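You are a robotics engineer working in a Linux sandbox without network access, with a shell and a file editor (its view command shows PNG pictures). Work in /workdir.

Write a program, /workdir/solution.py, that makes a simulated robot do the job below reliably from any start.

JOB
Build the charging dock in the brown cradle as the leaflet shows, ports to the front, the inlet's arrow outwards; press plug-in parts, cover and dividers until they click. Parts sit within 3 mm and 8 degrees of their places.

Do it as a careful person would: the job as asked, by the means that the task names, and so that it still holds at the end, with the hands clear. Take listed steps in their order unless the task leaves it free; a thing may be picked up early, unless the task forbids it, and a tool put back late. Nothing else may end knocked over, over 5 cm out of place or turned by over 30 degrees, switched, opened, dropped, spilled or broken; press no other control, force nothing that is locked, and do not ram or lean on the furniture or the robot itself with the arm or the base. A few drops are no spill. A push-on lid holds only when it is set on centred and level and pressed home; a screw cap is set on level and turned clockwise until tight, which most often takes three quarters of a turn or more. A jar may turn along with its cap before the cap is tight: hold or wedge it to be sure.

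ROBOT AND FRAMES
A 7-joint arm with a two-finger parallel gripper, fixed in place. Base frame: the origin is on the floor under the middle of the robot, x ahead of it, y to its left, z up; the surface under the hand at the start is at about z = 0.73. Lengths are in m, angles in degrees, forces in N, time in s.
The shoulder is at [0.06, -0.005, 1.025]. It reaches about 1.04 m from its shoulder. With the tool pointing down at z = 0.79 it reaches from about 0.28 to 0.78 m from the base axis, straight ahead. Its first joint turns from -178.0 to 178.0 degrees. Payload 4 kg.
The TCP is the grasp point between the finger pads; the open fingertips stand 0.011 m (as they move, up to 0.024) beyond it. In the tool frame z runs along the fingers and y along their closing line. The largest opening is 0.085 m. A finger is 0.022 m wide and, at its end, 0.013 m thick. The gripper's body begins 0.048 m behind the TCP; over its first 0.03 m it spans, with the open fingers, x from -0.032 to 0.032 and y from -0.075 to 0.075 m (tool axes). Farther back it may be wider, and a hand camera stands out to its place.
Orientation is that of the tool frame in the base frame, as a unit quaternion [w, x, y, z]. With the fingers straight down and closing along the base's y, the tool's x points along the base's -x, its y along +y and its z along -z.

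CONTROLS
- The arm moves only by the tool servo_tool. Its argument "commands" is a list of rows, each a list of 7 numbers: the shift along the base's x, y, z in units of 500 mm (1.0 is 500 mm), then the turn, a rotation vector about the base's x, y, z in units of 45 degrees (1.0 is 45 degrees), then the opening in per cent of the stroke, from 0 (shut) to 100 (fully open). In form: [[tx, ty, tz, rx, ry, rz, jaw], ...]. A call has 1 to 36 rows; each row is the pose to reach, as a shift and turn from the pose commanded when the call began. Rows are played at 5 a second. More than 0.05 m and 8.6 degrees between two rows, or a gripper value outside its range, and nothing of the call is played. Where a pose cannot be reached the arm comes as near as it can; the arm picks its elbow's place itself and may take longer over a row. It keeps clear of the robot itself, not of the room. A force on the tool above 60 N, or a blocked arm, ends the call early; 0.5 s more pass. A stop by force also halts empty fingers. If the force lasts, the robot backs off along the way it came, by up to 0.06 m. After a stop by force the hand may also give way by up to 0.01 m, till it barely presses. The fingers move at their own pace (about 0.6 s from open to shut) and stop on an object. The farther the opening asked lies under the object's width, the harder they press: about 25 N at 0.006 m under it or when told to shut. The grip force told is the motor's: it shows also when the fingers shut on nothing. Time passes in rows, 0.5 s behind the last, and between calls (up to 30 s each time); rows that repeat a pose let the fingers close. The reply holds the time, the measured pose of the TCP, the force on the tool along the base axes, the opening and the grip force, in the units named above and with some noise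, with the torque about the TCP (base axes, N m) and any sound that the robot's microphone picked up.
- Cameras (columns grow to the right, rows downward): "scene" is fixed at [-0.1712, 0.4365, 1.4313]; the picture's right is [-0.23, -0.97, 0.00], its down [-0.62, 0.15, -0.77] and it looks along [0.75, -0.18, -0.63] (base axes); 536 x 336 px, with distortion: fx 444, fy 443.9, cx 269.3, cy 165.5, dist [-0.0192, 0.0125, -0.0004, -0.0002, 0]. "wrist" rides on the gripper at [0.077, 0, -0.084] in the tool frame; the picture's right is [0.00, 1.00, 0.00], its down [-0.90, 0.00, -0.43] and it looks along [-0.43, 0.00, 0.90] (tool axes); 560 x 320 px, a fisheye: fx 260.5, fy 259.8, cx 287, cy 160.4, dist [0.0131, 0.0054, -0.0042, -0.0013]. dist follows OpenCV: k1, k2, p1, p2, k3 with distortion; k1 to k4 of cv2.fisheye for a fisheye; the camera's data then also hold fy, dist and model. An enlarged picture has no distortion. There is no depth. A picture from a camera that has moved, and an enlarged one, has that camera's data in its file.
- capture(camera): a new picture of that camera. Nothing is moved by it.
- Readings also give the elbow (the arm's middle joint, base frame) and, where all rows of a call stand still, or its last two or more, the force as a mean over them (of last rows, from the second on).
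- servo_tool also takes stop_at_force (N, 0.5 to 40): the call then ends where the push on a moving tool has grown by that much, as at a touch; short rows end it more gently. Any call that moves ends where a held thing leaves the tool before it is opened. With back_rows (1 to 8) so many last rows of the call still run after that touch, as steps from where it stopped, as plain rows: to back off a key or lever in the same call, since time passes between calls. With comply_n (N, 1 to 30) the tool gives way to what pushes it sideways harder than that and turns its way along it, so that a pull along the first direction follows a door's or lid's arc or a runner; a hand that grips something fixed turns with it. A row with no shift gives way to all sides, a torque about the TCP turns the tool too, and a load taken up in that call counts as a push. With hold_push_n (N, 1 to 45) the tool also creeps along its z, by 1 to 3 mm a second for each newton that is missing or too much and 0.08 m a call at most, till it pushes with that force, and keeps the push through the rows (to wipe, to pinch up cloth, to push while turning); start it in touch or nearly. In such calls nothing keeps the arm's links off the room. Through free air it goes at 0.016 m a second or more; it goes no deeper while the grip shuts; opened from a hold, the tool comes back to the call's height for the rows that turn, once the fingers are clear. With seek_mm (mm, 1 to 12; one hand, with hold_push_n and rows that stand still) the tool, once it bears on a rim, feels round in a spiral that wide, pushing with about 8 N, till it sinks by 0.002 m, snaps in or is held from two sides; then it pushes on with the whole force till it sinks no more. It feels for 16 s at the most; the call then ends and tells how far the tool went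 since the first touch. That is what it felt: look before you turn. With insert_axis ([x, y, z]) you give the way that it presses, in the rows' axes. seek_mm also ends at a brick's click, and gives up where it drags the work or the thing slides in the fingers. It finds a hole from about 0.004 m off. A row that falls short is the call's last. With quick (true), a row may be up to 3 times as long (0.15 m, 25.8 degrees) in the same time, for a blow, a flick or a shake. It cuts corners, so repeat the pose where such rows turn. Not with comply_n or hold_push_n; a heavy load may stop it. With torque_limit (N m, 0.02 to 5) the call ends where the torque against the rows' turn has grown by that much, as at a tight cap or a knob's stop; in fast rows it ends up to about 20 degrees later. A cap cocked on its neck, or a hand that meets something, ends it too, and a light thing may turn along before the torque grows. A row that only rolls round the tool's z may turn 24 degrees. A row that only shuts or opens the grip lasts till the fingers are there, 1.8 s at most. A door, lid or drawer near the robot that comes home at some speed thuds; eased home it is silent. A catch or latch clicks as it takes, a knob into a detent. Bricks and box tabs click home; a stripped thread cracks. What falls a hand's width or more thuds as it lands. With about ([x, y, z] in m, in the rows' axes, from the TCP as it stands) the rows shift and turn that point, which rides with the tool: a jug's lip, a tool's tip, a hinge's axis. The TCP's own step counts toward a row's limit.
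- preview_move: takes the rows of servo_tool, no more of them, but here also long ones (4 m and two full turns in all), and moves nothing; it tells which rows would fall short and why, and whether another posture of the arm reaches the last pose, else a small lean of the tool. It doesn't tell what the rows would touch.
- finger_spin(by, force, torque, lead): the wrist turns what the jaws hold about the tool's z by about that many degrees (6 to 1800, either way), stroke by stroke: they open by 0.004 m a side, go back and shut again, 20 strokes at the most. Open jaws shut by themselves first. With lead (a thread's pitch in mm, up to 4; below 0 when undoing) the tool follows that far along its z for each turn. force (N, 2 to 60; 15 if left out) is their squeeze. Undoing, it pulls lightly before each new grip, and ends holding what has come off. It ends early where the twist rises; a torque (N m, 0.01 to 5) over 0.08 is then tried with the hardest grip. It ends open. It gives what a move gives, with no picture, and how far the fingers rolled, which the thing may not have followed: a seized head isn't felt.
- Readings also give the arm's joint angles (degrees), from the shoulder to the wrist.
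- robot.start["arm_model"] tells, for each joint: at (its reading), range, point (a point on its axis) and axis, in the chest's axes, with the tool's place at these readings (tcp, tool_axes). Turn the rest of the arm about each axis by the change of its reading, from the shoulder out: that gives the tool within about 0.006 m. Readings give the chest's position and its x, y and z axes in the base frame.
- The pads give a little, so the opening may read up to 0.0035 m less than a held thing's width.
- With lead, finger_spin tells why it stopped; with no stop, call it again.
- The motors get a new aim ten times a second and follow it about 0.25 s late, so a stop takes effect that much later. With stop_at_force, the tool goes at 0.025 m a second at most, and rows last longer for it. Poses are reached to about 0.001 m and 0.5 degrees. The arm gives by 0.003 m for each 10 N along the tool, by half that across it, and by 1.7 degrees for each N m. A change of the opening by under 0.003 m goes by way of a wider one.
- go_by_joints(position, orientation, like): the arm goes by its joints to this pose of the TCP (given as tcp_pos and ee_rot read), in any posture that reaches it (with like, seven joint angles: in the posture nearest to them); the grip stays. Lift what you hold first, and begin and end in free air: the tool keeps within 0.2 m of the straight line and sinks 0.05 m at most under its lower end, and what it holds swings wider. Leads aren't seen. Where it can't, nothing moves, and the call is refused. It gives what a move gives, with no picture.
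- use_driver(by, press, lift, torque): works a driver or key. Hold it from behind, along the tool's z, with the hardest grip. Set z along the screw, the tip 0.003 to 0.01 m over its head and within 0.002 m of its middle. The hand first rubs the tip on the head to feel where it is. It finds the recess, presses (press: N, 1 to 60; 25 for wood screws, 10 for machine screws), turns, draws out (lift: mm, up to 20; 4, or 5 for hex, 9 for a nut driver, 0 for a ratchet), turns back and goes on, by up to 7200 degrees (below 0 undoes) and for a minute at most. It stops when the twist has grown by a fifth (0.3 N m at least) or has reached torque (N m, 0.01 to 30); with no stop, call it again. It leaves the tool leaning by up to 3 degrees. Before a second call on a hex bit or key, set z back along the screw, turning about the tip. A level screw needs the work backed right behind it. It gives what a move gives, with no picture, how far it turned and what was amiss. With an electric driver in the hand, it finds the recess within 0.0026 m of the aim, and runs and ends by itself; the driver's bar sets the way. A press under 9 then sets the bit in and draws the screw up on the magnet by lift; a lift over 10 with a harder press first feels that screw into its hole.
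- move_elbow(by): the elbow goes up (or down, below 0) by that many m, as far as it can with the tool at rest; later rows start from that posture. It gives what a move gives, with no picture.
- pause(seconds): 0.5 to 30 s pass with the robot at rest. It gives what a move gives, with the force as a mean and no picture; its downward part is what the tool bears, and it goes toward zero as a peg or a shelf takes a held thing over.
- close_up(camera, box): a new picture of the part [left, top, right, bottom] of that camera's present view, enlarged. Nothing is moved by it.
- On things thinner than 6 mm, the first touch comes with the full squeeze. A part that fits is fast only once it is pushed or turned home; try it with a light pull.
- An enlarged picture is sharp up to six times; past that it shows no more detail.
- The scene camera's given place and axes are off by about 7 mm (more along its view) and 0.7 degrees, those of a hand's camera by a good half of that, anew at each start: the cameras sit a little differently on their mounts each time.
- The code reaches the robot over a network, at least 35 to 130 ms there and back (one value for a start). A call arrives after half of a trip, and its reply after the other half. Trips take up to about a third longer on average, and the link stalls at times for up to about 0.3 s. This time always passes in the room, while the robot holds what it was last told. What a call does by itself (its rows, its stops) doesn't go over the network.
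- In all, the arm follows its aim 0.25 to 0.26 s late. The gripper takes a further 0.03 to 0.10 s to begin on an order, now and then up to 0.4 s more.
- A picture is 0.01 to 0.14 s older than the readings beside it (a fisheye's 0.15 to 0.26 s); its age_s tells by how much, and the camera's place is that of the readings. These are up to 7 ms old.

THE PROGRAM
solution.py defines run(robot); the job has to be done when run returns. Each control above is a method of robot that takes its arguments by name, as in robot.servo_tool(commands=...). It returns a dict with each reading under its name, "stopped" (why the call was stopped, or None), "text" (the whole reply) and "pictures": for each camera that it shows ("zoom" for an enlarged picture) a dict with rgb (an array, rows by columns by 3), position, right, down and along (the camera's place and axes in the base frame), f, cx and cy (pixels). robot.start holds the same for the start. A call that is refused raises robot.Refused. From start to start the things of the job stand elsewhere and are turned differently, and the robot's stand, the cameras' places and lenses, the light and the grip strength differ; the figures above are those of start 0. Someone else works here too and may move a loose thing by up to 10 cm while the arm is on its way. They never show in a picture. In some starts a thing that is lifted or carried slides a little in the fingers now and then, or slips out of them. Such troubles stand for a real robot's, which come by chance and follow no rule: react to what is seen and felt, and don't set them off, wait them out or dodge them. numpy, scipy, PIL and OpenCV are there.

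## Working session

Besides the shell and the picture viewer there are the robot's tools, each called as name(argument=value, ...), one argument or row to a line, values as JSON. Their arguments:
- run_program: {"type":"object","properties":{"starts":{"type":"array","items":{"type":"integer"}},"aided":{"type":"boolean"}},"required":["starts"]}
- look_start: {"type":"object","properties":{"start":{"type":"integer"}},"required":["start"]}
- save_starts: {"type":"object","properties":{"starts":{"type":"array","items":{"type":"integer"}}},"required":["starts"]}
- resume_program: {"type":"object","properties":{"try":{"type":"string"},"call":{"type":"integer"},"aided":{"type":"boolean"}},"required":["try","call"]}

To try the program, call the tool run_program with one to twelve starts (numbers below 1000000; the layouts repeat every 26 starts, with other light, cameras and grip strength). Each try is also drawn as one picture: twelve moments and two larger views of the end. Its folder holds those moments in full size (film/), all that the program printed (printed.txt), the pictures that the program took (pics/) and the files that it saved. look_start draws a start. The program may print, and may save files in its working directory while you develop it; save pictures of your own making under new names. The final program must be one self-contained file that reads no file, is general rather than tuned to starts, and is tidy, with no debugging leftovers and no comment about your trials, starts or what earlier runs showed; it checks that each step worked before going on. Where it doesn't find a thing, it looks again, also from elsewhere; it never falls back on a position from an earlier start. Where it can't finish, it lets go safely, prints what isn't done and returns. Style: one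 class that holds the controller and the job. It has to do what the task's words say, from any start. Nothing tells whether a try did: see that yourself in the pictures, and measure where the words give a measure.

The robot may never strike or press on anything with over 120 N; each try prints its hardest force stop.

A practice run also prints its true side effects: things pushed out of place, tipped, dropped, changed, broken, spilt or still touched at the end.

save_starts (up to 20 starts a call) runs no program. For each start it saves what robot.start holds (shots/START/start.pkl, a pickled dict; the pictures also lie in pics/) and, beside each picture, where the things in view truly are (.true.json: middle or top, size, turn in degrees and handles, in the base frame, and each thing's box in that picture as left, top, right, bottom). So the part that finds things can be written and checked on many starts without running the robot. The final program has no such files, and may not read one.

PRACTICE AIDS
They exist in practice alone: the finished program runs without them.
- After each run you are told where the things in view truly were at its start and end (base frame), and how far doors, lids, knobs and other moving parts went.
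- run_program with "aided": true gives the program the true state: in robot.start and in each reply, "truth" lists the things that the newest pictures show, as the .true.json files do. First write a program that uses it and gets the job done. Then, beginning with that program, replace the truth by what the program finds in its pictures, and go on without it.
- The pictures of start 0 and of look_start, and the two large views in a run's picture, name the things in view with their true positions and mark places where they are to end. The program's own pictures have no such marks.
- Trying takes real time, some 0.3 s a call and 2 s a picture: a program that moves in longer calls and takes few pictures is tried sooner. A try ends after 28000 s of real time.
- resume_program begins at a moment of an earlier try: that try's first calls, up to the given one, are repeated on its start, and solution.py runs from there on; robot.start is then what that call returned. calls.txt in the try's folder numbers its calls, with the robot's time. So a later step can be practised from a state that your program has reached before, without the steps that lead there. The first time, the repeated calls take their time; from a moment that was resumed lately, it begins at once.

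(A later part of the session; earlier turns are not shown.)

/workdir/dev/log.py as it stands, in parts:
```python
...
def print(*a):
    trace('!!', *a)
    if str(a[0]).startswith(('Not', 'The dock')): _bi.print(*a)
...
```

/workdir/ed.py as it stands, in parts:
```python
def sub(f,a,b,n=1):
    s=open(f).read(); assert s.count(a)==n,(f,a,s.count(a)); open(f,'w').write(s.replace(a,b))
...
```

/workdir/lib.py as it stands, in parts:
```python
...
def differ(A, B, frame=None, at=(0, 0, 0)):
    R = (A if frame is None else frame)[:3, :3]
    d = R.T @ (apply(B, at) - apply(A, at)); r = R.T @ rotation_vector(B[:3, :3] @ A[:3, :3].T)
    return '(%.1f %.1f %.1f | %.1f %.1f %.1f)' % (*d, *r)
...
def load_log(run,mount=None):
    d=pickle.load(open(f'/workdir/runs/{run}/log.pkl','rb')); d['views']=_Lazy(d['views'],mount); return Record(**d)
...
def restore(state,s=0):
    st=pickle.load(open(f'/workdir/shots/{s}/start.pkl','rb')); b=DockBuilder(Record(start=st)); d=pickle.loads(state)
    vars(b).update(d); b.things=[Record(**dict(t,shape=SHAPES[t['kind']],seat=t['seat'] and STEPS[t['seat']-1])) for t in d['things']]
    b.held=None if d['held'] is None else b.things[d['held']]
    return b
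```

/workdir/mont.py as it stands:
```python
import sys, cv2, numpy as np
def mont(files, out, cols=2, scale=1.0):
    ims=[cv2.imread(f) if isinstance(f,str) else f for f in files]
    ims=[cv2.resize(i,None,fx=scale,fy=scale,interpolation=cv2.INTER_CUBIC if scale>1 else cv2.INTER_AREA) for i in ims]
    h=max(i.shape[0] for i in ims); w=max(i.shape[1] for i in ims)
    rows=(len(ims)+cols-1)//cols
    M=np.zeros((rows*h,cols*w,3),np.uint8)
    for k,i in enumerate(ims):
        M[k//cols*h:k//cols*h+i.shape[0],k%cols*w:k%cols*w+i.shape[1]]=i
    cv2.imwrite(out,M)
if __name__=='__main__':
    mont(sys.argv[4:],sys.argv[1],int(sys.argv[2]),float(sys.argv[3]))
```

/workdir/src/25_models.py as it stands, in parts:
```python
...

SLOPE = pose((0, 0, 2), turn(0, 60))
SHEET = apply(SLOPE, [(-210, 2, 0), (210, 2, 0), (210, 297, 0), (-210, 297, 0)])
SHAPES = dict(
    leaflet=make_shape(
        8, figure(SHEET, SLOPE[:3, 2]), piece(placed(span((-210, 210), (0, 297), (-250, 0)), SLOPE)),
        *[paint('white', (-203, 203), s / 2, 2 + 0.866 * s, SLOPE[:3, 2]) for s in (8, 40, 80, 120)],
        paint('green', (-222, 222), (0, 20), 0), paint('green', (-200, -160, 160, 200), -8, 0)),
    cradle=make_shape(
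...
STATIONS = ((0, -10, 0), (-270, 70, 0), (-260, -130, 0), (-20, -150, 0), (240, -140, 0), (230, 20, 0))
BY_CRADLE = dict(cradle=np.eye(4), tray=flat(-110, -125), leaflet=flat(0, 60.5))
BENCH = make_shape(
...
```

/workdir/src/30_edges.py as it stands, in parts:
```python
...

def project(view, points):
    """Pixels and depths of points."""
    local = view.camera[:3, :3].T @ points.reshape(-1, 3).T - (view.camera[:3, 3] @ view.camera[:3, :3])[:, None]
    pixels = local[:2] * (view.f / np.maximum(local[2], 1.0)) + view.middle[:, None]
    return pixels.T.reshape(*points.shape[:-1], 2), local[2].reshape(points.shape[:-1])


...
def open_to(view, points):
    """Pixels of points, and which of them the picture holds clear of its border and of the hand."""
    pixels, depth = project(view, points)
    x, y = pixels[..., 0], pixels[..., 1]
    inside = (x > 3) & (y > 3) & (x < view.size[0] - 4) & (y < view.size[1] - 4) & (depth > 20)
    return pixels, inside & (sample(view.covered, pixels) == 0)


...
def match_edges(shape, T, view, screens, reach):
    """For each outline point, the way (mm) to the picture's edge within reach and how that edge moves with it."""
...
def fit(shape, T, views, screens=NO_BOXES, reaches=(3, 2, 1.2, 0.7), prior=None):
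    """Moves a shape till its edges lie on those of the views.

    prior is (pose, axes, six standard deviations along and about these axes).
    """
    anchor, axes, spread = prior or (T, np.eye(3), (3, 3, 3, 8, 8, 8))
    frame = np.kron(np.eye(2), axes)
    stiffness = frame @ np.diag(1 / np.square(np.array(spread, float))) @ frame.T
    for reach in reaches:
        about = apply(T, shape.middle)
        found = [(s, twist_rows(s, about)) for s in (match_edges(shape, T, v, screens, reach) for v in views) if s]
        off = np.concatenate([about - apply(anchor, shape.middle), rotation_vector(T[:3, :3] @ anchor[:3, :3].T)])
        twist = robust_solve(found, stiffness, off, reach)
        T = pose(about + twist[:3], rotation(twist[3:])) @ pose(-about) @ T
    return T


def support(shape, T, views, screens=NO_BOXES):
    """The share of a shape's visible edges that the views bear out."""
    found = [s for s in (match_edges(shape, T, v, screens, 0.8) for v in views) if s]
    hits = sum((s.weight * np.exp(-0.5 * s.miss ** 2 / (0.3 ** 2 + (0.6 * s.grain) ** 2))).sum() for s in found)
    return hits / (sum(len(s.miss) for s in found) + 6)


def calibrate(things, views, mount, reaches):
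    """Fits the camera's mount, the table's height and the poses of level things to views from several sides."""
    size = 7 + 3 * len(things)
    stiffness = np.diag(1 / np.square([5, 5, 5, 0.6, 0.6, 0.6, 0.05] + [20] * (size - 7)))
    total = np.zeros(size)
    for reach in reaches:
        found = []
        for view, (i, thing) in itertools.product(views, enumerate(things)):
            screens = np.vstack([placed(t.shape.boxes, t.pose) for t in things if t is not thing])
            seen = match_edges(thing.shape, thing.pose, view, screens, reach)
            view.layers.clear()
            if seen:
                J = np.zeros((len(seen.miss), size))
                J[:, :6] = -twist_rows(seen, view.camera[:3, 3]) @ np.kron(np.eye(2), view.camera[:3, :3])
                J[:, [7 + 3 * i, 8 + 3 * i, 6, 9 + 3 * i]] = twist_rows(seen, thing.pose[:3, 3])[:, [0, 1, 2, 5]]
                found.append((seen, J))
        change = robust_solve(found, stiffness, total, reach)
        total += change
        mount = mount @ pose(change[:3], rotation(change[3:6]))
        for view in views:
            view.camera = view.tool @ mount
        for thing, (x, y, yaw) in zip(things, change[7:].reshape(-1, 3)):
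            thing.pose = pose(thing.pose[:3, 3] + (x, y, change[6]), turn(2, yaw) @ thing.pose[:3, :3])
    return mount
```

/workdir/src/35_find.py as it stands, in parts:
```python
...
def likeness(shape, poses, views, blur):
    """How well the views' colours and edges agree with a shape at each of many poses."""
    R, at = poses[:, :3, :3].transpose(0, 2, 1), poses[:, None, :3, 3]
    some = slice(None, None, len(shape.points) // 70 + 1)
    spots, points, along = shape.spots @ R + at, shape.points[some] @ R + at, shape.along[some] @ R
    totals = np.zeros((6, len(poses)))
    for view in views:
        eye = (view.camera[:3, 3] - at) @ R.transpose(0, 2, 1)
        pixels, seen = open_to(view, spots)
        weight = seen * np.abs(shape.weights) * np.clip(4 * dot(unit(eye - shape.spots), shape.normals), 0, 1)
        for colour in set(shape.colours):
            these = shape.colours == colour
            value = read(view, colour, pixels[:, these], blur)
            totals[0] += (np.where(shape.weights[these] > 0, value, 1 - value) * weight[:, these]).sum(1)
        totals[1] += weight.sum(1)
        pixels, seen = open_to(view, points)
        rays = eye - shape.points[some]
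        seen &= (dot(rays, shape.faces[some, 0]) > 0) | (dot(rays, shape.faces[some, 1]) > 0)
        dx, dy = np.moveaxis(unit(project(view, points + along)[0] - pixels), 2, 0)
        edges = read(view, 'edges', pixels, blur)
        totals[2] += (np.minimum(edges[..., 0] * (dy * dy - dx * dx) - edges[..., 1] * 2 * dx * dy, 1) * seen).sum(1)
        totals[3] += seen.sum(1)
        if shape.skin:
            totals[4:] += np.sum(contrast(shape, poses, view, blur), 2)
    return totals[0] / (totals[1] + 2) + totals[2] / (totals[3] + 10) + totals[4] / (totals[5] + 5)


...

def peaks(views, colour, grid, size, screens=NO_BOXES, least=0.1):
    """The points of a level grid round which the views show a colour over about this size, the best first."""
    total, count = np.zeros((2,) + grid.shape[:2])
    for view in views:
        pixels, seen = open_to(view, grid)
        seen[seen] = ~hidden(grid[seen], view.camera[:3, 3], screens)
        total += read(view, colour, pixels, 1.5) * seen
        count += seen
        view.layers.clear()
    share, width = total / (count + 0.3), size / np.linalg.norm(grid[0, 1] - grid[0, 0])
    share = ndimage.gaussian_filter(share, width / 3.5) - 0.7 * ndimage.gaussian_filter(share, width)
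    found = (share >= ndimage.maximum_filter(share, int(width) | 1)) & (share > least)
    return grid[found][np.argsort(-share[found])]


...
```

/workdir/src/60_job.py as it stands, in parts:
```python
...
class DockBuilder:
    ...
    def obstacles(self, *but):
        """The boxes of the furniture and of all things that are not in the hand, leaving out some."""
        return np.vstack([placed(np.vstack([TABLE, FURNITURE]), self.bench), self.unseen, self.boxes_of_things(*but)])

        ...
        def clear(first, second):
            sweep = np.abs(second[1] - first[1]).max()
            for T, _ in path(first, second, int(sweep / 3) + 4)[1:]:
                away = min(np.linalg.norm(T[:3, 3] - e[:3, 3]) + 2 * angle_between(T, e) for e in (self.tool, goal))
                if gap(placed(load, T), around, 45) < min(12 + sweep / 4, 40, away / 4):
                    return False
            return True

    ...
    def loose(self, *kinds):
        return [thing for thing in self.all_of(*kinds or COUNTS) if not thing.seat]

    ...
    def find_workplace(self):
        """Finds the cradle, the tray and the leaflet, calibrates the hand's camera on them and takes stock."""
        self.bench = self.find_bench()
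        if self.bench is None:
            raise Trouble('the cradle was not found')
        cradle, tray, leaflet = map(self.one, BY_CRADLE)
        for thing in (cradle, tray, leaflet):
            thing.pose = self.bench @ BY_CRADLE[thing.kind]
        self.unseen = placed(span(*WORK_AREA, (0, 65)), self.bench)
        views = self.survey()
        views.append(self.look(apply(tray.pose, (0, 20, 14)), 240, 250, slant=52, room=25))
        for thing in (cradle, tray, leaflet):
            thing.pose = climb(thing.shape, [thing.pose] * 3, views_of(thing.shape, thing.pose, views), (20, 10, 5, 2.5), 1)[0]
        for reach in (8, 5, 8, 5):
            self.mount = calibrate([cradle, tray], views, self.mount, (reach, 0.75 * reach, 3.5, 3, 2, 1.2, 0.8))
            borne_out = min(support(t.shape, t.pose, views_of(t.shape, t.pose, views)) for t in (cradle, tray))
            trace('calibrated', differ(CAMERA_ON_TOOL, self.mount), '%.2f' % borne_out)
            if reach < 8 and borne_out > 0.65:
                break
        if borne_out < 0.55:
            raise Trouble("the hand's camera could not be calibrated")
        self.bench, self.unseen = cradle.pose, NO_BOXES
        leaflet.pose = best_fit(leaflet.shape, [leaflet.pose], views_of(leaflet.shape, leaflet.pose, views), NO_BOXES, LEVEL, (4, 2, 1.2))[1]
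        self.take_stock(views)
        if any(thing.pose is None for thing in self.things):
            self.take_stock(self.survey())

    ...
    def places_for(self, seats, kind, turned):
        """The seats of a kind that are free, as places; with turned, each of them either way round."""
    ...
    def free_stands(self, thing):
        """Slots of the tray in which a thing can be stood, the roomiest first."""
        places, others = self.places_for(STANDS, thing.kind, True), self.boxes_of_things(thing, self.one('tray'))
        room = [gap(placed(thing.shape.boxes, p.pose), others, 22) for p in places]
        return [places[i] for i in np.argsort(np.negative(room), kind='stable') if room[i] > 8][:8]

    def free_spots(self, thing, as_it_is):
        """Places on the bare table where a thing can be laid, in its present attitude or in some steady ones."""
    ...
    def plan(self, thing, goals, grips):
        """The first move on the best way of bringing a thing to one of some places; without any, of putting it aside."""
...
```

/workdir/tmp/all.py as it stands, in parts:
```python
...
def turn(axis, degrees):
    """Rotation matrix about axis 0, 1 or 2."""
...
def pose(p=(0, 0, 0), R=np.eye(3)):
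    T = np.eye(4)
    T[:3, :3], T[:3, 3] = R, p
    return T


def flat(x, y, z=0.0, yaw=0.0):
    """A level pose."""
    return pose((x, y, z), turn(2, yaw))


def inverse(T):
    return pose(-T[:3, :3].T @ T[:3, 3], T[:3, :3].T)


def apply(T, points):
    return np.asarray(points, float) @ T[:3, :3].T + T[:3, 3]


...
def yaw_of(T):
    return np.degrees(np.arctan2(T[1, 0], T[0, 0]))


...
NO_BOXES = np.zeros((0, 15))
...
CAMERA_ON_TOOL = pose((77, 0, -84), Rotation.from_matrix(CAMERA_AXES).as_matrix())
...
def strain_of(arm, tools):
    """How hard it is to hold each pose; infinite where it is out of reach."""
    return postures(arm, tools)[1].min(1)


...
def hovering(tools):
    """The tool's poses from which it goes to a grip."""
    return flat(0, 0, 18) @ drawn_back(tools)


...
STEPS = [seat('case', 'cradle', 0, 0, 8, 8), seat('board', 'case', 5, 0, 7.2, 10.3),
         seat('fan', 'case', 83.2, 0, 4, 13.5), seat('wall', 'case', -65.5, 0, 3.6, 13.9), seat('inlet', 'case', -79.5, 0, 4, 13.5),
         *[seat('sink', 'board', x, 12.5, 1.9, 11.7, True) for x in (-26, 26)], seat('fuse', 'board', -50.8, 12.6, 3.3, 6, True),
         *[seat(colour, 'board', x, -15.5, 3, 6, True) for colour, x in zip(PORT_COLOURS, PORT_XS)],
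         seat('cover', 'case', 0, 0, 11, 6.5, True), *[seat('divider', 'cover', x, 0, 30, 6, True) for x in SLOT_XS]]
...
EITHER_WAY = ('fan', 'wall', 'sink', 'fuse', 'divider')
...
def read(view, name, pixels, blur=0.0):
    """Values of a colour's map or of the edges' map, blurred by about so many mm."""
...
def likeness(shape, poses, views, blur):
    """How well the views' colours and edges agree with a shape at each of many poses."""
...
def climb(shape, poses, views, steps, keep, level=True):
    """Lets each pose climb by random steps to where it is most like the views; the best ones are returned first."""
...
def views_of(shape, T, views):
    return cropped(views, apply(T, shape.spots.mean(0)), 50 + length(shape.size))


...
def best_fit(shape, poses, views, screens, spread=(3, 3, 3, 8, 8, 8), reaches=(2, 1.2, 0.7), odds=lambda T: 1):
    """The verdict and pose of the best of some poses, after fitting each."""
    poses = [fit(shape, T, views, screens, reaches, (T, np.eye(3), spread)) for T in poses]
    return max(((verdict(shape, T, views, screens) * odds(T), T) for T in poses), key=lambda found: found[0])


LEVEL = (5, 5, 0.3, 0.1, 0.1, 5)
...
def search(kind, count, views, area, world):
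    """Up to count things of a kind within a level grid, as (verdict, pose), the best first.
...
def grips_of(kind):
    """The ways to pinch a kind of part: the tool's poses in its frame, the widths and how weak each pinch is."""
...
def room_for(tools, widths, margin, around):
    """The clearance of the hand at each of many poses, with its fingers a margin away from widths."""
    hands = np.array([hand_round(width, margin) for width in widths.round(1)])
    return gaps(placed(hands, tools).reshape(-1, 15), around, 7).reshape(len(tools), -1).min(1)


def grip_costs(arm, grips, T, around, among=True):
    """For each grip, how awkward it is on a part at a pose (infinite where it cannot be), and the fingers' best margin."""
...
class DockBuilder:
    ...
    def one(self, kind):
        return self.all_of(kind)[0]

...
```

```bash
cd /workdir; cat > t34.py <<'E'
import re,glob,numpy as np
np.set_printoptions(suppress=True,precision=0,linewidth=200)
rows=[]
for f in sorted(glob.glob('runs/023_start*/texts.txt'))+['runs/022_start12/texts.txt']:
    last=None
    for blk in re.split(r'^#',open(f).read(),flags=re.M)[1:]:
        head=blk.split('\n')[0]; n,name,args=head.split(' ',2)
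        m=re.search(r'joint angles: (.*)',blk); w=re.search(r'gripper_force: (.*)',blk); t=re.search(r'^ ?t: (.*)',blk,re.M)
        if not m: continue
        q=np.array(eval(m.group(1))); t=float(t.group(1))
        if name=='go_by_joints' and last is not None and 'stopped' not in blk:
            like=np.array(eval(args)['like']); rows.append((f.split('/')[1],int(n),last[0],like,q,last[1],t-last[2]))
        last=(q,float(w.group(1)),t)
print(len(rows))
dev=np.array([np.abs(r[3]-r[4]).max() for r in rows]); print('dev from like pct',np.percentile(dev,[50,90,99,100]))
for r in rows:
    if r[2][6]<-100 and r[4][6]>-30 and r[5]>5: print(r[0][4:],r[1],r[2],r[4],'F',r[5],'dt %.0f'%r[6])
print(sum(r[2][6]<-100 and r[4][6]>-30 and r[5]<5 for r in rows),'empty ones')
for r in rows:
    if np.abs(r[3]-r[4]).max()>25: print('far',r[0][4:],r[1],r[2],r[3],r[4])
E
python3 t34.py | head -70; awk '$1>=280 && $1<=298' runs/023_start4/trace.txt | cut -c1-150|head -5;  awk '$1>=370 && $1<=396' runs/023_start4/trace.txt | cut -c1-150 | head -5; awk '$1>=2495 && $1<=2530' runs/023_start7/trace.txt | cut -c1-150 | head -5; awk '$1>=895 && $1<=924' runs/023_start9/trace.txt | cut -c1-150 | head -5
```

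```text
3046
dev from like pct [ 1.  3.  4. 11.]
start10 647 [  24.   57.    1.   60.   -2.   63. -107.] [24. 57. -1. 62.  0. 61. 27.] F 23.0 dt 8
start10 938 [  69.   36.    2.   87.   -1.   57. -112.] [42. 49. -1. 60.  0. 72. 92.] F 22.7 dt 11
start10 1062 [  60.   44.    1.   82.    2.   56. -120.] [ 48.  57.  -2.  58.  -9.  86. -26.] F 18.9 dt 6
start11 198 [  58.   56.    3.   45.   -2.   79. -144.] [ 24.  33.  -1. 101.   1.  46. -26.] F 35.3 dt 7
start11 600 [  84.   50.   -1.   60.    1.   71. -132.] [61. 59. -2. 39.  1. 82. 73.] F 35.8 dt 11
start11 668 [  68.   35.    1.   89.   -0.   56. -111.] [62. 53. -2. 50.  2. 77. 71.] F 35.8 dt 10
start11 1009 [  32.   36.    2.   90.  -21.   36. -135.] [ 25.  59.  -2.  43.  -8.  98. -26.] F 29.1 dt 7
start13 153 [  66.   52.    1.   55.    2.   74. -106.] [77. 63. -2. 37. 21. 91. 61.] F 21.5 dt 10
start13 262 [  87.   54.    2.   53.  -14.   62. -132.] [38. 51. -1. 62.  2. 81.  5.] F 26.3 dt 8
start13 383 [  92.   49.    2.   61.   -2.   70. -136.] [67. 53. -1. 52.  1. 75. 67.] F 26.8 dt 11
start13 450 [  76.   31.    0.   97.    3.   49. -128.] [67. 49. -2. 60.  2. 71. 66.] F 26.9 dt 11
start13 907 [  61.   22.    2.  112.  -30.   31. -116.] [80. 36. -3. 80. 13. 63. 91.] F 21.7 dt 12
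start4 313 [  59.   29.    2.  102.   -1.   48. -103.] [33. 53. -1. 50.  1. 77. 11.] F 20.0 dt 7
start4 501 [  68.   32.    2.   99.   -2.   49. -103.] [44. 53. -0. 52.  0. 75. 90.] F 20.1 dt 10
start4 610 [  30.   24.    1.  109.  -31.   36. -106.] [53. 38. -2. 76. 12. 66. 80.] F 15.6 dt 11
start6 379 [  68.   36.    1.   87.   -0.   57. -115.] [62. 53. -2. 50.  2. 77. 71.] F 32.0 dt 10
start6 478 [  72.   38.    1.   83.   -0.   59. -117.] [57. 51. -3. 54.  2. 74. 76.] F 31.9 dt 11
start6 546 [  68.   36.   -0.   87.    0.   57. -114.] [55. 50. -2. 56.  2. 73. 78.] F 31.6 dt 10
start7 1332 [  91.   48.    2.   76.   -2.   57. -118.] [69. 54. -1. 48.  0. 78. 89.] F 27.5 dt 12
start8 235 [  50.   39.    2.   96.   -2.   44. -129.] [ 37.  41.  -1.  84.   0.  55. -10.] F 30.1 dt 7
start8 497 [  77.   68.    4.   51.   45.   98. -134.] [31. 47. -2. 73. 39. 60. 80.] F 29.9 dt 14
start8 711 [  17.   34.    3.   89.   -2.   58. -149.] [19. 44. -1. 61.  1. 74. 24.] F 27.5 dt 10
start9 61 [  34.   45.    3.   67.   -3.   67. -112.] [ 12.  31.  -1. 102.   1.  46.  76.] F 21.6 dt 10
start9 147 [  62.   50.    2.   75.   -2.   55. -118.] [62. 44. -1. 81.  1. 54. -2.] F 21.9 dt 7
start9 496 [  48.   52.    2.   56.  -15.   62. -126.] [ 39.  54. -14.  58.  25.  71.  59.] F 21.8 dt 12
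start12 651 [  11.   30.    1.   99.  -22.   33. -133.] [26. 60. -1. 32.  8. 93. 54.] F 17.0 dt 14
start12 841 [  12.   43.    2.   71.   -1.   66. -145.] [23. 48. -1. 55.  1. 77. 21.] F 19.8 dt 10
start12 875 [  16.   34.    2.   89.   -1.   57. -149.] [20. 44. -1. 61.  1. 75. 25.] F 19.5 dt 10
51 empty ones
 285 hover board verdict 0.84 change (0.0 0.2 0.5 | -0.3 -0.3 0.0) view 32
 292 gripped board width 20.1 for 20.5 off (0.1 -0.4 -0.0 | -0.1 -0.1 0.3)
 298 !! The arm refused a way: it found no way there; nothing moved
 298 refused [  14.8   59.1    0.7   27.8  -13.8   85.7 -119.8] [48. 48.  0. 52. 16. 82. 81.] [535. 399. 957.]
 298 !! The arm refused a way: it found no way there; nothing moved
 374 inspect board 0.81 lead 0.89
 374 plan board > case  cost 9.1 w 20.5 margins [3.  1.7] tilts 31 45
 382 hover board verdict 0.83 change (-0.6 -0.2 -0.2 | 0.3 -0.0 -0.1) view 36
 388 gripped board width 19.7 for 20.5 off (-0.1 0.0 -0.4 | -0.1 -0.1 0.1)
 396 !! The arm refused a way: it found no way there; nothing moved
2499 inspect orange 0.94 lead 0.21
2499 plan orange > board  cost 4.9 w 14.0 margins [6.  1.7] tilts 15 15
2519 hover orange verdict 0.90 change (0.1 -0.1 0.3 | 0.9 -1.2 -0.2) view 225
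2525 gripped orange width 14.1 for 14.0 off (0.6 1.5 0.4 | 0.1 0.4 -0.1)
2530 !! The arm refused a way: it found no way there; nothing moved
 895 after sink (-0.7 -0.4 0.0 | -0.0 -0.0 0.0) 0.79 0.83 lead 0.00 view 104
 895 === step 7 fuse call 476 real 1416
 905 inspect fuse 0.93 lead -0.00
 905 plan fuse > board  cost 4.8 w 11.0 margins [1.7 6. ] tilts 15 15
 912 hover fuse verdict 0.91 change (-0.2 -0.1 0.2 | -0.2 0.1 0.0) view 107
```

```bash
cd /workdir; cat ed.py; cp -r src tmp/src_v2; python3 - <<'E'
from ed import *
sub('src/25_models.py',"SLOPE = pose((0, 0, 2), turn(0, 60))","SLOPE = pose((0, 0, 3.4), turn(0, 60))")
sub('src/25_models.py',"2 + 0.866 * s, SLOPE","3.4 + 0.866 * s, SLOPE")
sub('src/25_models.py',"leaflet=flat(0, 60.5))","leaflet=flat(0, 61.3))")
E
cat > t32.py <<'E'
from lib import *
for r in sorted(glob.glob('runs/02[23]_start*/log.pkl')):
    run=r.split('/')[1]; s=int(run.split('start')[1])
    try: d=load_log(run)
    except Exception: continue
    if not d.states: continue
    b=restore(d.states[min(d.states)],s)
    views=d.views[0:13]
    for v in views: v.camera=v.tool@b.mount
    sh=SHAPES['leaflet']; T=b.bench@BY_CRADLE['leaflet']; t=time.time()
    starts=[T@flat(x,y) for x in range(-72,73,12) for y in (-6,6,18)]
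    res=sorted([best_fit(sh,[S],views,NO_BOXES,(10,10,0.3,0.1,0.1,5),(8,5,3,1.5)) for S in starts],key=lambda f:-f[0])
    t1=time.time()-t; t=time.time()
    grid=np.array([T@flat(x,y,0,w) for x in range(-80,81,5) for y in range(-15,31,5) for w in (-4,-2,0,2,4)])
    sc=np.zeros(len(grid))
    sc=likeness(sh,grid,views,3); o=np.argsort(-sc)
    s2,U=best_fit(sh,grid[o[:5]],views,NO_BOXES,LEVEL,(5,3,1.5))
    print(run,'%.2f'%res[0][0],differ(T,res[0][1]),sum(r[0]>res[0][0]-.03 for r in res),'%.1fs'%t1,'| grid',differ(T,grid[o[0]]),'%.2f'%s2,differ(T,U),'%.1fs'%(time.time()-t))
E
python3 t32.py
```

```text
def sub(f,a,b,n=1):
    s=open(f).read(); assert s.count(a)==n,(f,a,s.count(a)); open(f,'w').write(s.replace(a,b))
def between(f,a,b,new):
    s=open(f).read(); i=s.index(a); j=s.index(b,i) if b else len(s); open(f,'w').write(s[:i]+new+s[j:])
022_start12 0.93 (-0.0 0.1 0.2 | -0.0 0.0 -0.0) 2 4.3s | grid (0.0 0.0 0.0 | 0.0 0.0 0.0) 0.93 (-0.0 0.1 0.2 | -0.0 0.0 -0.0) 1.5s
023_start10 0.91 (0.2 -0.0 0.5 | -0.1 0.0 0.0) 2 3.3s | grid (0.0 0.0 0.0 | 0.0 0.0 0.0) 0.91 (0.2 -0.0 0.5 | -0.1 0.0 0.0) 1.1s
023_start11 0.87 (0.1 -0.0 0.6 | -0.1 0.0 -0.0) 2 3.0s | grid (0.0 0.0 0.0 | 0.0 0.0 0.0) 0.87 (0.1 -0.0 0.6 | -0.1 0.0 -0.0) 1.0s
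023_start13 0.94 (-40.6 3.6 0.1 | -0.0 0.0 -0.7) 3 2.7s | grid (-40.0 5.0 0.0 | 0.0 0.0 0.0) 0.94 (-40.6 3.6 0.1 | -0.0 0.0 -0.7) 1.1s
023_start14 0.93 (0.0 0.1 0.3 | -0.1 -0.0 0.0) 2 3.8s | grid (0.0 0.0 0.0 | 0.0 0.0 0.0) 0.93 (0.0 0.1 0.3 | -0.1 -0.0 0.0) 1.0s
023_start15 0.94 (23.5 2.3 -0.0 | -0.0 -0.1 1.1) 1 3.0s | grid (25.0 5.0 0.0 | 0.0 0.0 2.0) 0.94 (23.4 2.3 -0.0 | -0.0 -0.1 1.1) 1.1s
023_start4 0.94 (0.2 -0.1 0.2 | -0.0 -0.1 -0.1) 2 2.9s | grid (0.0 0.0 0.0 | 0.0 0.0 0.0) 0.94 (0.2 -0.1 0.2 | -0.0 -0.1 -0.1) 1.2s
023_start6 0.94 (0.2 -0.0 0.3 | -0.0 0.0 0.0) 2 2.7s | grid (0.0 0.0 0.0 | 0.0 0.0 0.0) 0.94 (0.1 -0.0 0.3 | -0.0 0.0 0.0) 1.1s
023_start7 0.92 (-20.7 0.4 0.4 | -0.0 -0.0 0.5) 2 3.0s | grid (-20.0 0.0 0.0 | 0.0 0.0 0.0) 0.91 (-20.7 0.4 0.4 | -0.0 -0.0 0.5) 1.0s
023_start8 0.88 (-0.0 -0.0 0.5 | -0.1 0.0 -0.0) 2 4.4s | grid (0.0 0.0 0.0 | 0.0 0.0 0.0) 0.88 (-0.1 -0.0 0.5 | -0.1 0.0 -0.0) 1.5s
023_start9 0.95 (0.1 0.0 0.2 | -0.1 0.0 -0.0) 2 4.4s | grid (0.0 0.0 0.0 | 0.0 0.0 0.0) 0.95 (0.1 0.0 0.2 | -0.1 0.0 -0.0) 1.7s
```

```bash
cd /workdir; cat > t32.py <<'E'
from lib import *
def nearby(shape, T, views):
    grid = np.array([T @ flat(x, y, 0, yaw) for x in range(-80, 81, 5) for y in range(-40, 41, 5) for yaw in range(-6, 7, 3)])
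    views = views_of(shape, T, views)
    scores = np.concatenate([likeness(shape, part, views, 4) for part in np.array_split(grid, 4)])
    return climb(shape, grid[np.argsort(-scores)[:6]], views, (5, 2.5), 1)[0]
for r in sorted(glob.glob('runs/02[23]_start*/log.pkl')):
    run=r.split('/')[1]; s=int(run.split('start')[1])
    try: d=load_log(run)
    except Exception: continue
    if not d.states: continue
    b=restore(d.states[min(d.states)],s)
    views=d.views[0:13]; t=time.time(); out=[]
    for k,T,_ in views[0].log['things'][:3]:
        U=nearby(SHAPES[k],T,views)
        out.append(k+differ(b.bench@BY_CRADLE[k] if k=='leaflet' else b.one(k).pose,U))
    print(run,'rough',differ(b.bench,views[0].log['things'][0][1]),*out,'%.1fs'%(time.time()-t))
E
python3 t32.py; head -8 runs/023_start11/trace.txt
```

```text
022_start12 rough (0.1 -19.7 0.1 | 0.0 0.0 -0.3) cradle(0.9 -0.8 0.1 | 0.0 0.0 -0.5) tray(-2.4 -0.7 0.0 | 0.0 0.0 -0.2) leaflet(-79.8 -60.2 0.1 | 0.0 0.0 -6.3) 1.6s
023_start10 rough (13.3 -2.2 -0.0 | 0.0 0.0 0.2) cradle(5.1 0.4 -0.0 | 0.0 0.0 -0.7) tray(3.8 -1.2 -0.1 | -0.1 0.0 0.4) leaflet(5.5 6.9 -0.0 | 0.0 0.0 -1.2) 2.0s
023_start11 rough (21.9 -30.5 -0.0 | 0.0 0.0 0.9) cradle(-4.8 4.3 -0.0 | 0.0 0.0 0.4) tray(2.0 3.7 -0.0 | 0.0 0.0 -0.0) leaflet(0.9 6.2 -0.0 | 0.0 0.0 0.3) 2.0s
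023_start13 rough (5.1 13.8 -0.1 | 0.0 0.0 0.9) cradle(5.1 0.8 -0.1 | 0.0 0.0 1.0) tray(-5.6 3.2 -0.3 | 0.1 -0.0 0.6) leaflet(-34.2 3.7 -0.1 | 0.0 0.0 -0.3) 2.0s
023_start14 rough (-19.5 -4.6 0.0 | 0.0 0.0 0.6) cradle(1.2 -2.9 0.0 | 0.0 0.0 -0.3) tray(1.6 -2.4 -0.0 | -0.0 0.0 -0.4) leaflet(32.3 -33.6 0.0 | 0.0 0.0 5.1) 1.6s
023_start15 rough (15.7 -9.3 -0.0 | 0.0 0.0 -2.1) cradle(-1.1 0.8 -0.0 | 0.0 0.0 -0.2) tray(1.4 0.8 -0.1 | 0.0 0.1 -0.1) leaflet(29.4 -55.1 -0.0 | 0.0 0.0 4.4) 1.6s
023_start4 rough (16.9 3.7 0.0 | 0.0 0.0 -0.6) cradle(-1.0 5.8 0.0 | 0.0 0.0 0.0) tray(-1.6 5.3 -0.1 | -0.0 -0.0 -0.9) leaflet(-6.3 3.2 0.0 | 0.0 0.0 0.6) 1.7s
023_start6 rough (-3.4 -3.4 -0.0 | 0.0 0.0 -0.2) cradle(1.1 0.1 -0.0 | 0.0 0.0 0.0) tray(0.1 0.2 0.0 | -0.0 0.0 -0.0) leaflet(-83.3 -43.9 -0.0 | 0.0 0.0 -6.2) 1.4s
023_start7 rough (-9.5 -4.0 0.0 | 0.0 0.0 1.3) cradle(0.3 -3.6 0.0 | 0.0 0.0 1.0) tray(-1.5 4.0 -0.0 | -0.1 0.0 -0.1) leaflet(-18.3 11.0 0.0 | 0.0 0.0 -1.3) 1.3s
023_start8 rough (1.9 9.9 -0.0 | 0.0 0.0 0.3) cradle(-5.0 -4.5 -0.0 | 0.0 0.0 0.3) tray(-3.8 -3.4 -0.2 | -0.1 -0.0 0.1) leaflet(7.6 -7.5 -0.0 | 0.0 0.0 1.1) 1.4s
023_start9 rough (5.6 6.8 0.0 | 0.0 0.0 -0.4) cradle(0.1 0.5 0.0 | 0.0 0.0 0.2) tray(0.4 1.1 -0.2 | -0.0 0.0 -0.6) leaflet(-27.8 -32.5 0.0 | 0.0 0.0 -5.8) 1.4s
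  52 calibrated (-3.3 -3.3 0.8 | -0.0 -0.1 0.2) 0.32
  52 calibrated (-3.3 -3.3 0.8 | -0.0 -0.1 0.2) 0.32
  52 calibrated (-3.3 -3.3 0.8 | -0.0 -0.1 0.2) 0.32
  52 calibrated (-3.3 -3.3 0.8 | -0.0 -0.1 0.2) 0.32
  52 !! Trouble: the hand's camera could not be calibrated
 115 calibrated (-3.1 -2.7 1.0 | 0.0 -0.2 0.2) 0.83
 115 calibrated (-3.0 -2.7 1.0 | 0.0 -0.2 0.2) 0.83
 115 tray 0.87 (0.1 -0.0 -0.0 | -0.0 -0.0 0.0)
```

```bash
cd /workdir; python3 - <<'E'
from ed import *
sub('src/30_edges.py','''def project(view, points):''','''def in_turn(views):
    """The views one by one; where they are many, each drops its maps after its turn."""
    for view in views:
        yield view
        if len(views) > 6:
            view.layers.clear()


def project(view, points):''')
sub('src/30_edges.py',"(match_edges(shape, T, v, screens, reach) for v in views)","(match_edges(shape, T, v, screens, reach) for v in in_turn(views))")
sub('src/30_edges.py',"(match_edges(shape, T, v, screens, 0.8) for v in views)","(match_edges(shape, T, v, screens, 0.8) for v in in_turn(views))")
sub('src/30_edges.py',"""        for view, (i, thing) in itertools.product(views, enumerate(things)):
""","""        for view, i, thing in ((view, *numbered) for view in in_turn(views) for numbered in enumerate(things)):
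""")
sub('src/30_edges.py',"""            view.layers.clear()
            if seen:""","""            if seen:""")
sub('src/35_find.py',"""    totals = np.zeros((6, len(poses)))
    for view in views:""","""    totals = np.zeros((6, len(poses)))
    for view in in_turn(views):""")
sub('src/35_find.py',"""    for view in views:
        pixels, seen = open_to(view, grid)""","""    for view in in_turn(views):
        pixels, seen = open_to(view, grid)""")
sub('src/35_find.py',"""        count += seen
        view.layers.clear()
""","""        count += seen
""")
sub('src/35_find.py',"""def peaks(views""",'''def nearby(shape, T, views):
    """The few level poses near a pose in which a large thing is most like the views."""
    poses = np.array([T @ flat(x, y, 0, yaw) for x in range(-80, 81, 5) for y in range(-40, 41, 5) for yaw in range(-6, 7, 3)])
    scores = np.concatenate([likeness(shape, part, views, 4) for part in np.array_split(poses, 4)])
    return poses[np.argsort(-scores)[:5]]


def peaks(views''')
sub('src/60_job.py',"""        for thing in (cradle, tray, leaflet):
            thing.pose = climb(thing.shape, [thing.pose] * 3, views_of(thing.shape, thing.pose, views), (20, 10, 5, 2.5), 1)[0]
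""","""        for thing in (cradle, tray):
            thing.pose = climb(thing.shape, nearby(thing.shape, thing.pose, views), views, (5, 2.5), 1)[0]
""")
sub('src/60_job.py',"""        leaflet.pose = best_fit(leaflet.shape, [leaflet.pose], views_of(leaflet.shape, leaflet.pose, views), NO_BOXES, LEVEL, (4, 2, 1.2))[1]
""","""        guesses = nearby(leaflet.shape, self.bench @ BY_CRADLE['leaflet'], views)
        leaflet.pose = best_fit(leaflet.shape, guesses, views, NO_BOXES, LEVEL, (5, 3, 1.5))[1]
""")
E
cat > t32.py <<'E'
from lib import *
for r in sorted(glob.glob('runs/02[23]_start*/log.pkl')):
    run=r.split('/')[1]; s=int(run.split('start')[1])
    try: d=load_log(run)
    except Exception: continue
    if not d.states: continue
    b=restore(d.states[min(d.states)],s)
    views=d.views[0:13]; t=time.time(); out=[]
    th=[Record(shape=SHAPES[k],pose=T,kind=k) for k,T,_ in views[0].log['things'][:2]]
    for x in th:
        x.pose=climb(x.shape,nearby(x.shape,x.pose,views),views,(5,2.5),1)[0]; out.append(differ(b.one(x.kind).pose,x.pose))
    m=CAMERA_ON_TOOL
    for reach in (8,5):
        m=calibrate(th,views,m,(reach,0.75*reach,3.5,3,2,1.2,0.8)); out.append('%.2f'%min(support(t.shape, t.pose, views_of(t.shape, t.pose, views)) for t in th))
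    sh=SHAPES['leaflet']; T=th[0].pose@BY_CRADLE['leaflet']
    sc,U=best_fit(sh,nearby(sh,T,views),views,NO_BOXES,LEVEL,(5,3,1.5))
    print(run,*out,'leaflet %.2f'%sc,differ(T,U),'%.1fs'%(time.time()-t))
import resource; print(resource.getrusage(resource.RUSAGE_SELF).ru_maxrss//1024)
E
python3 t32.py
cat > t35.py <<'E'
from lib import *
run,n,kind=sys.argv[1],int(sys.argv[2]),sys.argv[3]; s=int(run.split('start')[1])
d=load_log(run); l=d.views.L[n]; b=restore(l['state'],s)
th=min([t for t in b.loose(kind) if t.pose is not None],key=lambda t:np.linalg.norm(apply(t.pose,t.shape.middle)-l['point']))
step=[x for x in STEPS if x.kind==kind and not any(t.seat is x for t in b.things)][0]
Bi=inverse(b.bench); print((Bi@th.pose).round(2), 'base',th.pose[:3,3].round(), len(th.failed))
goals=b.places_for([step],kind,kind in EITHER_WAY); g=grips_of(kind); around=b.obstacles(th)
c,_=grip_costs(b.arm,g,th.pose,around); print('start grips',np.isfinite(c).sum())
st=b.free_stands(th); print('stands',len(st),[ (apply(Bi,p.pose[:3,3])[0].round(),np.isfinite(grip_costs(b.arm,g,p.pose,around)[0]).sum(),np.isfinite(c+grip_costs(b.arm,g,p.pose,around)[0]).sum()) for p in st])
sp=b.free_spots(th,False); print('spots',len(sp))
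for p in sp:
    cc=grip_costs(b.arm,g,p.pose,around)[0]
    print(apply(Bi,apply(p.pose,th.shape.middle)).round(),(Bi@p.pose)[:3,2].round(1),np.isfinite(cc).sum(),'from start %.1f'%(cc+c+g.weakness).min(),'to stands %.1f'%min([(cc+grip_costs(b.arm,g,q.pose,around)[0]+g.weakness).min() for q in st]+[np.inf]))
m=b.plan(th,goals,g); print(m and m.cost)
E
python3 t35.py 023_start7 76 fuse; python3 t35.py 023_start10 94 blue
```

```text
022_start12 (2.3 -0.2 0.1 | 0.0 0.0 -0.2) (-0.6 -1.3 0.0 | 0.0 0.0 -0.4) 0.85 0.85 leaflet 0.93 (-0.0 0.1 0.2 | -0.0 0.0 -0.0) 21.5s
023_start10 (5.1 -0.5 -0.0 | 0.0 0.0 -0.2) (3.9 -0.2 -0.1 | -0.1 0.0 -0.4) 0.78 0.78 leaflet 0.91 (0.2 -0.0 0.5 | -0.1 0.0 0.0) 16.6s
023_start11 (3.1 4.0 -0.0 | 0.0 0.0 0.2) (-3.2 3.8 -0.0 | 0.0 0.0 0.1) 0.82 0.82 leaflet 0.86 (0.0 -0.0 0.5 | -0.1 0.0 -0.0) 19.8s
023_start13 (2.2 1.1 -0.1 | 0.0 0.0 0.7) (0.9 3.4 -0.3 | 0.1 -0.0 -0.2) 0.79 0.79 leaflet 0.94 (-40.6 3.6 0.1 | -0.0 0.0 -0.7) 17.9s
023_start14 (0.6 -2.3 0.0 | 0.0 0.0 -0.5) (2.6 -2.4 -0.0 | -0.0 0.0 -0.2) 0.85 0.85 leaflet 0.93 (0.0 0.1 0.3 | -0.1 -0.0 0.0) 22.2s
023_start15 (-0.2 0.8 -0.0 | 0.0 0.0 -0.5) (1.1 1.0 -0.1 | 0.0 0.1 -0.1) 0.79 0.80 leaflet 0.94 (23.5 2.3 -0.0 | -0.0 -0.1 1.1) 18.2s
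023_start4 (1.0 5.9 0.0 | 0.0 0.0 -0.4) (-3.9 4.3 -0.1 | -0.0 -0.0 -0.9) 0.47 0.77 leaflet 0.94 (0.2 -0.1 0.2 | -0.0 -0.1 -0.1) 16.8s
023_start6 (0.1 -0.4 -0.0 | 0.0 0.0 -0.3) (0.3 0.1 0.0 | -0.0 0.0 -0.1) 0.85 0.85 leaflet 0.94 (0.2 -0.0 0.3 | -0.0 0.0 0.0) 14.9s
023_start7 (1.2 -5.0 0.0 | 0.0 0.0 1.0) (-2.7 4.3 -0.0 | -0.1 0.0 0.3) 0.79 0.80 leaflet 0.91 (-20.7 0.4 0.4 | -0.0 -0.0 0.5) 15.2s
023_start8 (4.8 -3.6 -0.0 | 0.0 0.0 1.3) (-3.3 -3.1 -0.2 | -0.1 -0.0 0.0) 0.78 0.78 leaflet 0.88 (-0.0 -0.0 0.5 | -0.1 0.0 0.0) 16.1s
023_start9 (0.7 0.2 0.0 | 0.0 0.0 0.2) (-1.5 1.6 -0.2 | -0.0 0.0 -0.3) 0.76 0.76 leaflet 0.95 (0.1 0.0 0.2 | -0.1 0.0 -0.0) 15.3s
229
[[   0.1    -0.02    0.99 -216.5 ]
 [  -0.99    0.      0.1   -15.41]
 [  -0.     -1.     -0.02    5.53]
 [   0.      0.      0.      1.  ]] base [124. 619. 736.] 2
start grips 262
stands 2 [(np.float64(-275.0), np.int64(712), np.int64(0)), (np.float64(-275.0), np.int64(712), np.int64(0))]
spots 16
[-225.   -5.    6.] [-0. -1.  0.] 281 from start inf to stands inf
[-235.   -5.    6.] [ 0.7 -0.7  0. ] 236 from start inf to stands inf
[-205.  -15.    6.] [ 1. -0.  0.] 297 from start inf to stands inf
[-235.   -5.    6.] [0.7 0.7 0. ] 234 from start inf to stands inf
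[-225.   -5.    6.] [0. 1. 0.] 266 from start inf to stands inf
[-235.   -5.    6.] [-0.7  0.7  0. ] 239 from start inf to stands inf
[-205.  -15.    6.] [-1.  0.  0.] 296 from start inf to stands inf
[-235.   -5.    6.] [-0.7 -0.7  0. ] 234 from start inf to stands inf
[-225.   -5.    6.] [0. 1. 0.] 266 from start 1.7 to stands inf
[-235.   -5.    6.] [-0.7  0.7  0. ] 239 from start 1.7 to stands inf
[-205.  -15.    6.] [-1.  0.  0.] 296 from start 1.9 to stands inf
[-235.   -5.    6.] [-0.7 -0.7  0. ] 234 from start 1.7 to stands inf
[-225.   -5.    6.] [-0. -1.  0.] 281 from start 1.7 to stands inf
[-235.   -5.    6.] [ 0.7 -0.7  0. ] 236 from start 1.7 to stands inf
[-205.  -15.    6.] [ 1. -0.  0.] 297 from start 1.7 to stands inf
[-235.   -5.    6.] [0.7 0.7 0. ] 234 from start 1.7 to stands inf
None
[[ -0.7    0.    -0.71 192.91]
 [ -0.71   0.     0.7  -64.96]
 [  0.01   1.     0.     9.24]
 [  0.     0.     0.     1.  ]] base [639. 238. 739.] 1
start grips 550
stands 8 [(np.float64(-90.0), np.int64(445), np.int64(0)), (np.float64(-90.0), np.int64(445), np.int64(0)), (np.float64(-49.0), np.int64(438), np.int64(0)), (np.float64(-49.0), np.int64(438), np.int64(0)), (np.float64(-8.0), np.int64(472), np.int64(0)), (np.float64(-8.0), np.int64(472), np.int64(0)), (np.float64(33.0), np.int64(581), np.int64(0)), (np.float64(33.0), np.int64(581), np.int64(0))]
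spots 8
[185. -55.   8.] [ 0.7 -0.7  0. ] 556 from start 1.4 to stands inf
[175. -65.   8.] [ 1. -0.  0.] 599 from start 1.4 to stands inf
[185. -55.   8.] [0.7 0.7 0. ] 522 from start 1.4 to stands inf
[175. -55.   8.] [0. 1. 0.] 595 from start 1.4 to stands inf
[185. -55.   8.] [-0.7  0.7  0. ] 548 from start 1.4 to stands inf
[175. -65.   8.] [-1.  0.  0.] 597 from start 1.4 to stands inf
[185. -55.   8.] [-0.7 -0.7  0. ] 551 from start 1.4 to stands inf
[175. -55.   8.] [-0. -1.  0.] 611 from start 1.4 to stands inf
None
```

```bash
cd /workdir; cat >> t35.py <<'E'
import collections
def why(T,sel):
    tools=T@g.tools[sel]; on=(tools,hovering(tools),flat(0,0,45)@tools)
    st=np.array([strain_of(b.arm,p) for p in on]); room=room_for(tools,g.widths[sel],1.7,around)
    return '%d/%d reach %s room %d both %d'%(np.isfinite(st).all(0).sum(),len(tools),np.isfinite(st).sum(1),(room>.3).sum(),((room>.3)&np.isfinite(st).all(0)).sum())
up=th.pose[2,:3]
for pitch in (15,30,45,60,75):
    want=-up*np.cos(np.radians(pitch))+np.array([0,0,-1])*np.sin(np.radians(pitch))
    sel=np.nonzero(g.tools[:,:3,2]@want>0.995)[0]
    print('pitch',pitch,len(sel),'lying',why(th.pose,sel))
    for p in st[-4:]: print('    stand',apply(Bi,p.pose[:3,3]).round(),round(yaw_of(Bi@p.pose)),why(p.pose,sel))
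for t in b.things: print(t.kind,None if t.pose is None else apply(Bi,apply(t.pose,t.shape.middle)).round(),bool(t.seat),end='; ')
E
python3 t35.py 023_start7 76 fuse | tail -17; echo; python3 t35.py 023_start10 94 blue | tail -27
```

```text
[-235.   -5.    6.] [0.7 0.7 0. ] 234 from start inf to stands inf
[-225.   -5.    6.] [0. 1. 0.] 266 from start inf to stands inf
[-235.   -5.    6.] [-0.7  0.7  0. ] 239 from start inf to stands inf
[-205.  -15.    6.] [-1.  0.  0.] 296 from start inf to stands inf
[-235.   -5.    6.] [-0.7 -0.7  0. ] 234 from start inf to stands inf
[-225.   -5.    6.] [0. 1. 0.] 266 from start 1.7 to stands inf
[-235.   -5.    6.] [-0.7  0.7  0. ] 239 from start 1.7 to stands inf
[-205.  -15.    6.] [-1.  0.  0.] 296 from start 1.9 to stands inf
[-235.   -5.    6.] [-0.7 -0.7  0. ] 234 from start 1.7 to stands inf
[-225.   -5.    6.] [-0. -1.  0.] 281 from start 1.7 to stands inf
[-235.   -5.    6.] [ 0.7 -0.7  0. ] 236 from start 1.7 to stands inf
[-205.  -15.    6.] [ 1. -0.  0.] 297 from start 1.7 to stands inf
[-235.   -5.    6.] [0.7 0.7 0. ] 234 from start 1.7 to stands inf
None
pitch 15 80 lying 80/80 reach [80 80 80] room 34 both 34
    stand [-275. -166.    8.] 1 0/80 reach [0 0 0] room 28 both 0
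    stand [-275. -166.    8.] -179 0/80 reach [0 0 0] room 0 both 0

None
pitch 15 100 lying 100/100 reach [100 100 100] room 68 both 68
    stand [  -8. -157.    8.] 0 0/100 reach [0 0 0] room 0 both 0
    stand [  -8. -157.    8.] -180 0/100 reach [0 0 0] room 38 both 0
    stand [  33. -157.    8.] 0 0/100 reach [0 0 0] room 0 both 0
    stand [  33. -157.    8.] -180 0/100 reach [0 0 0] room 38 both 0
pitch 30 118 lying 102/118 reach [118 102 118] room 60 both 48
    stand [  -8. -157.    8.] 0 0/118 reach [0 0 0] room 0 both 0
    stand [  -8. -157.    8.] -180 0/118 reach [0 0 0] room 46 both 0
    stand [  33. -157.    8.] 0 0/118 reach [0 0 0] room 0 both 0
    stand [  33. -157.    8.] -180 0/118 reach [0 0 0] room 46 both 0
pitch 45 130 lying 0/130 reach [0 0 0] room 41 both 0
    stand [  -8. -157.    8.] 0 0/130 reach [0 0 0] room 0 both 0
    stand [  -8. -157.    8.] -180 0/130 reach [0 0 0] room 62 both 0
    stand [  33. -157.    8.] 0 0/130 reach [0 0 0] room 0 both 0
    stand [  33. -157.    8.] -180 0/130 reach [38  0 18] room 62 both 0
pitch 60 130 lying 0/130 reach [0 0 0] room 0 both 0
    stand [  -8. -157.    8.] 0 130/130 reach [130 130 130] room 20 both 20
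    stand [  -8. -157.    8.] -180 130/130 reach [130 130 130] room 78 both 78
    stand [  33. -157.    8.] 0 130/130 reach [130 130 130] room 22 both 22
    stand [  33. -157.    8.] -180 130/130 reach [130 130 130] room 78 both 78
pitch 75 130 lying 0/130 reach [0 0 0] room 0 both 0
    stand [  -8. -157.    8.] 0 130/130 reach [130 130 130] room 78 both 78
    stand [  -8. -157.    8.] -180 130/130 reach [130 130 130] room 86 both 86
    stand [  33. -157.    8.] 0 130/130 reach [130 130 130] room 86 both 86
    stand [  33. -157.    8.] -180 130/130 reach [130 130 130] room 86 both 86
cradle [0. 0. 8.] False; tray [-110. -125.    7.] False; leaflet [  9. 253.  69.] False; case [ 0.  1. 17.] True; board [ 4.  0. 24.] True; fan [83.  0. 27.] True; wall [-66.   1.  28.] True; inlet [-79.   0.  25.] True; sink [31. 13. 30.] True; sink [-21.  13.  30.] True; fuse [-47.  13.  31.] True; blue [-311. -201.    8.] False; orange [-253. -157.   21.] False; blue [184. -56.   8.] False; blue [-131. -157.   21.] False; orange [ 57. -57.   8.] False; cover [ 214. -150.   18.] False; divider [  31. -101.   35.] False; divider [ -63. -101.   35.] False; divider [-110. -101.   35.] False; divider [ -16. -101.   35.] False; Traceback (most recent call last):
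  File "/workdir/t35.py", line 24, in <module>
    print('pitch',pitch,len(sel),'lying',why(th.pose,sel))
                                         ~~~^^^^^^^^^^^^^
  File "/workdir/t35.py", line 18, in why
    st=np.array([strain_of(b.arm,p) for p in on]); room=room_for(tools,g.widths[sel],1.7,around)
                                                        ~~~~~~~~^^^^^^^^^^^^^^^^^^^^^^^^^^^^^^^^
  File "/workdir/tmp/all.py", line 1020, in room_for
    return gaps(placed(hands, tools).reshape(-1, 15), around, 7).reshape(len(tools), -1).min(1)
                ~~~~~~^^^^^^^^^^^^^^
  File "/workdir/tmp/all.py", line 97, in placed
    middles, axes = (R @ boxes[..., :3, None])[..., 0] + T[..., None, :3, 3], R @ boxes[..., 6:].reshape(*boxes.shape[:-1], 3, 3)
                     ~~^~~~~~~~~~~~~~~~~~~~~~
ValueError: matmul: Input operand 1 has a mismatch in its core dimension 0, with gufunc signature (n?,k),(k,m?)->(n?,m?) (size 0 is different from 3)
```

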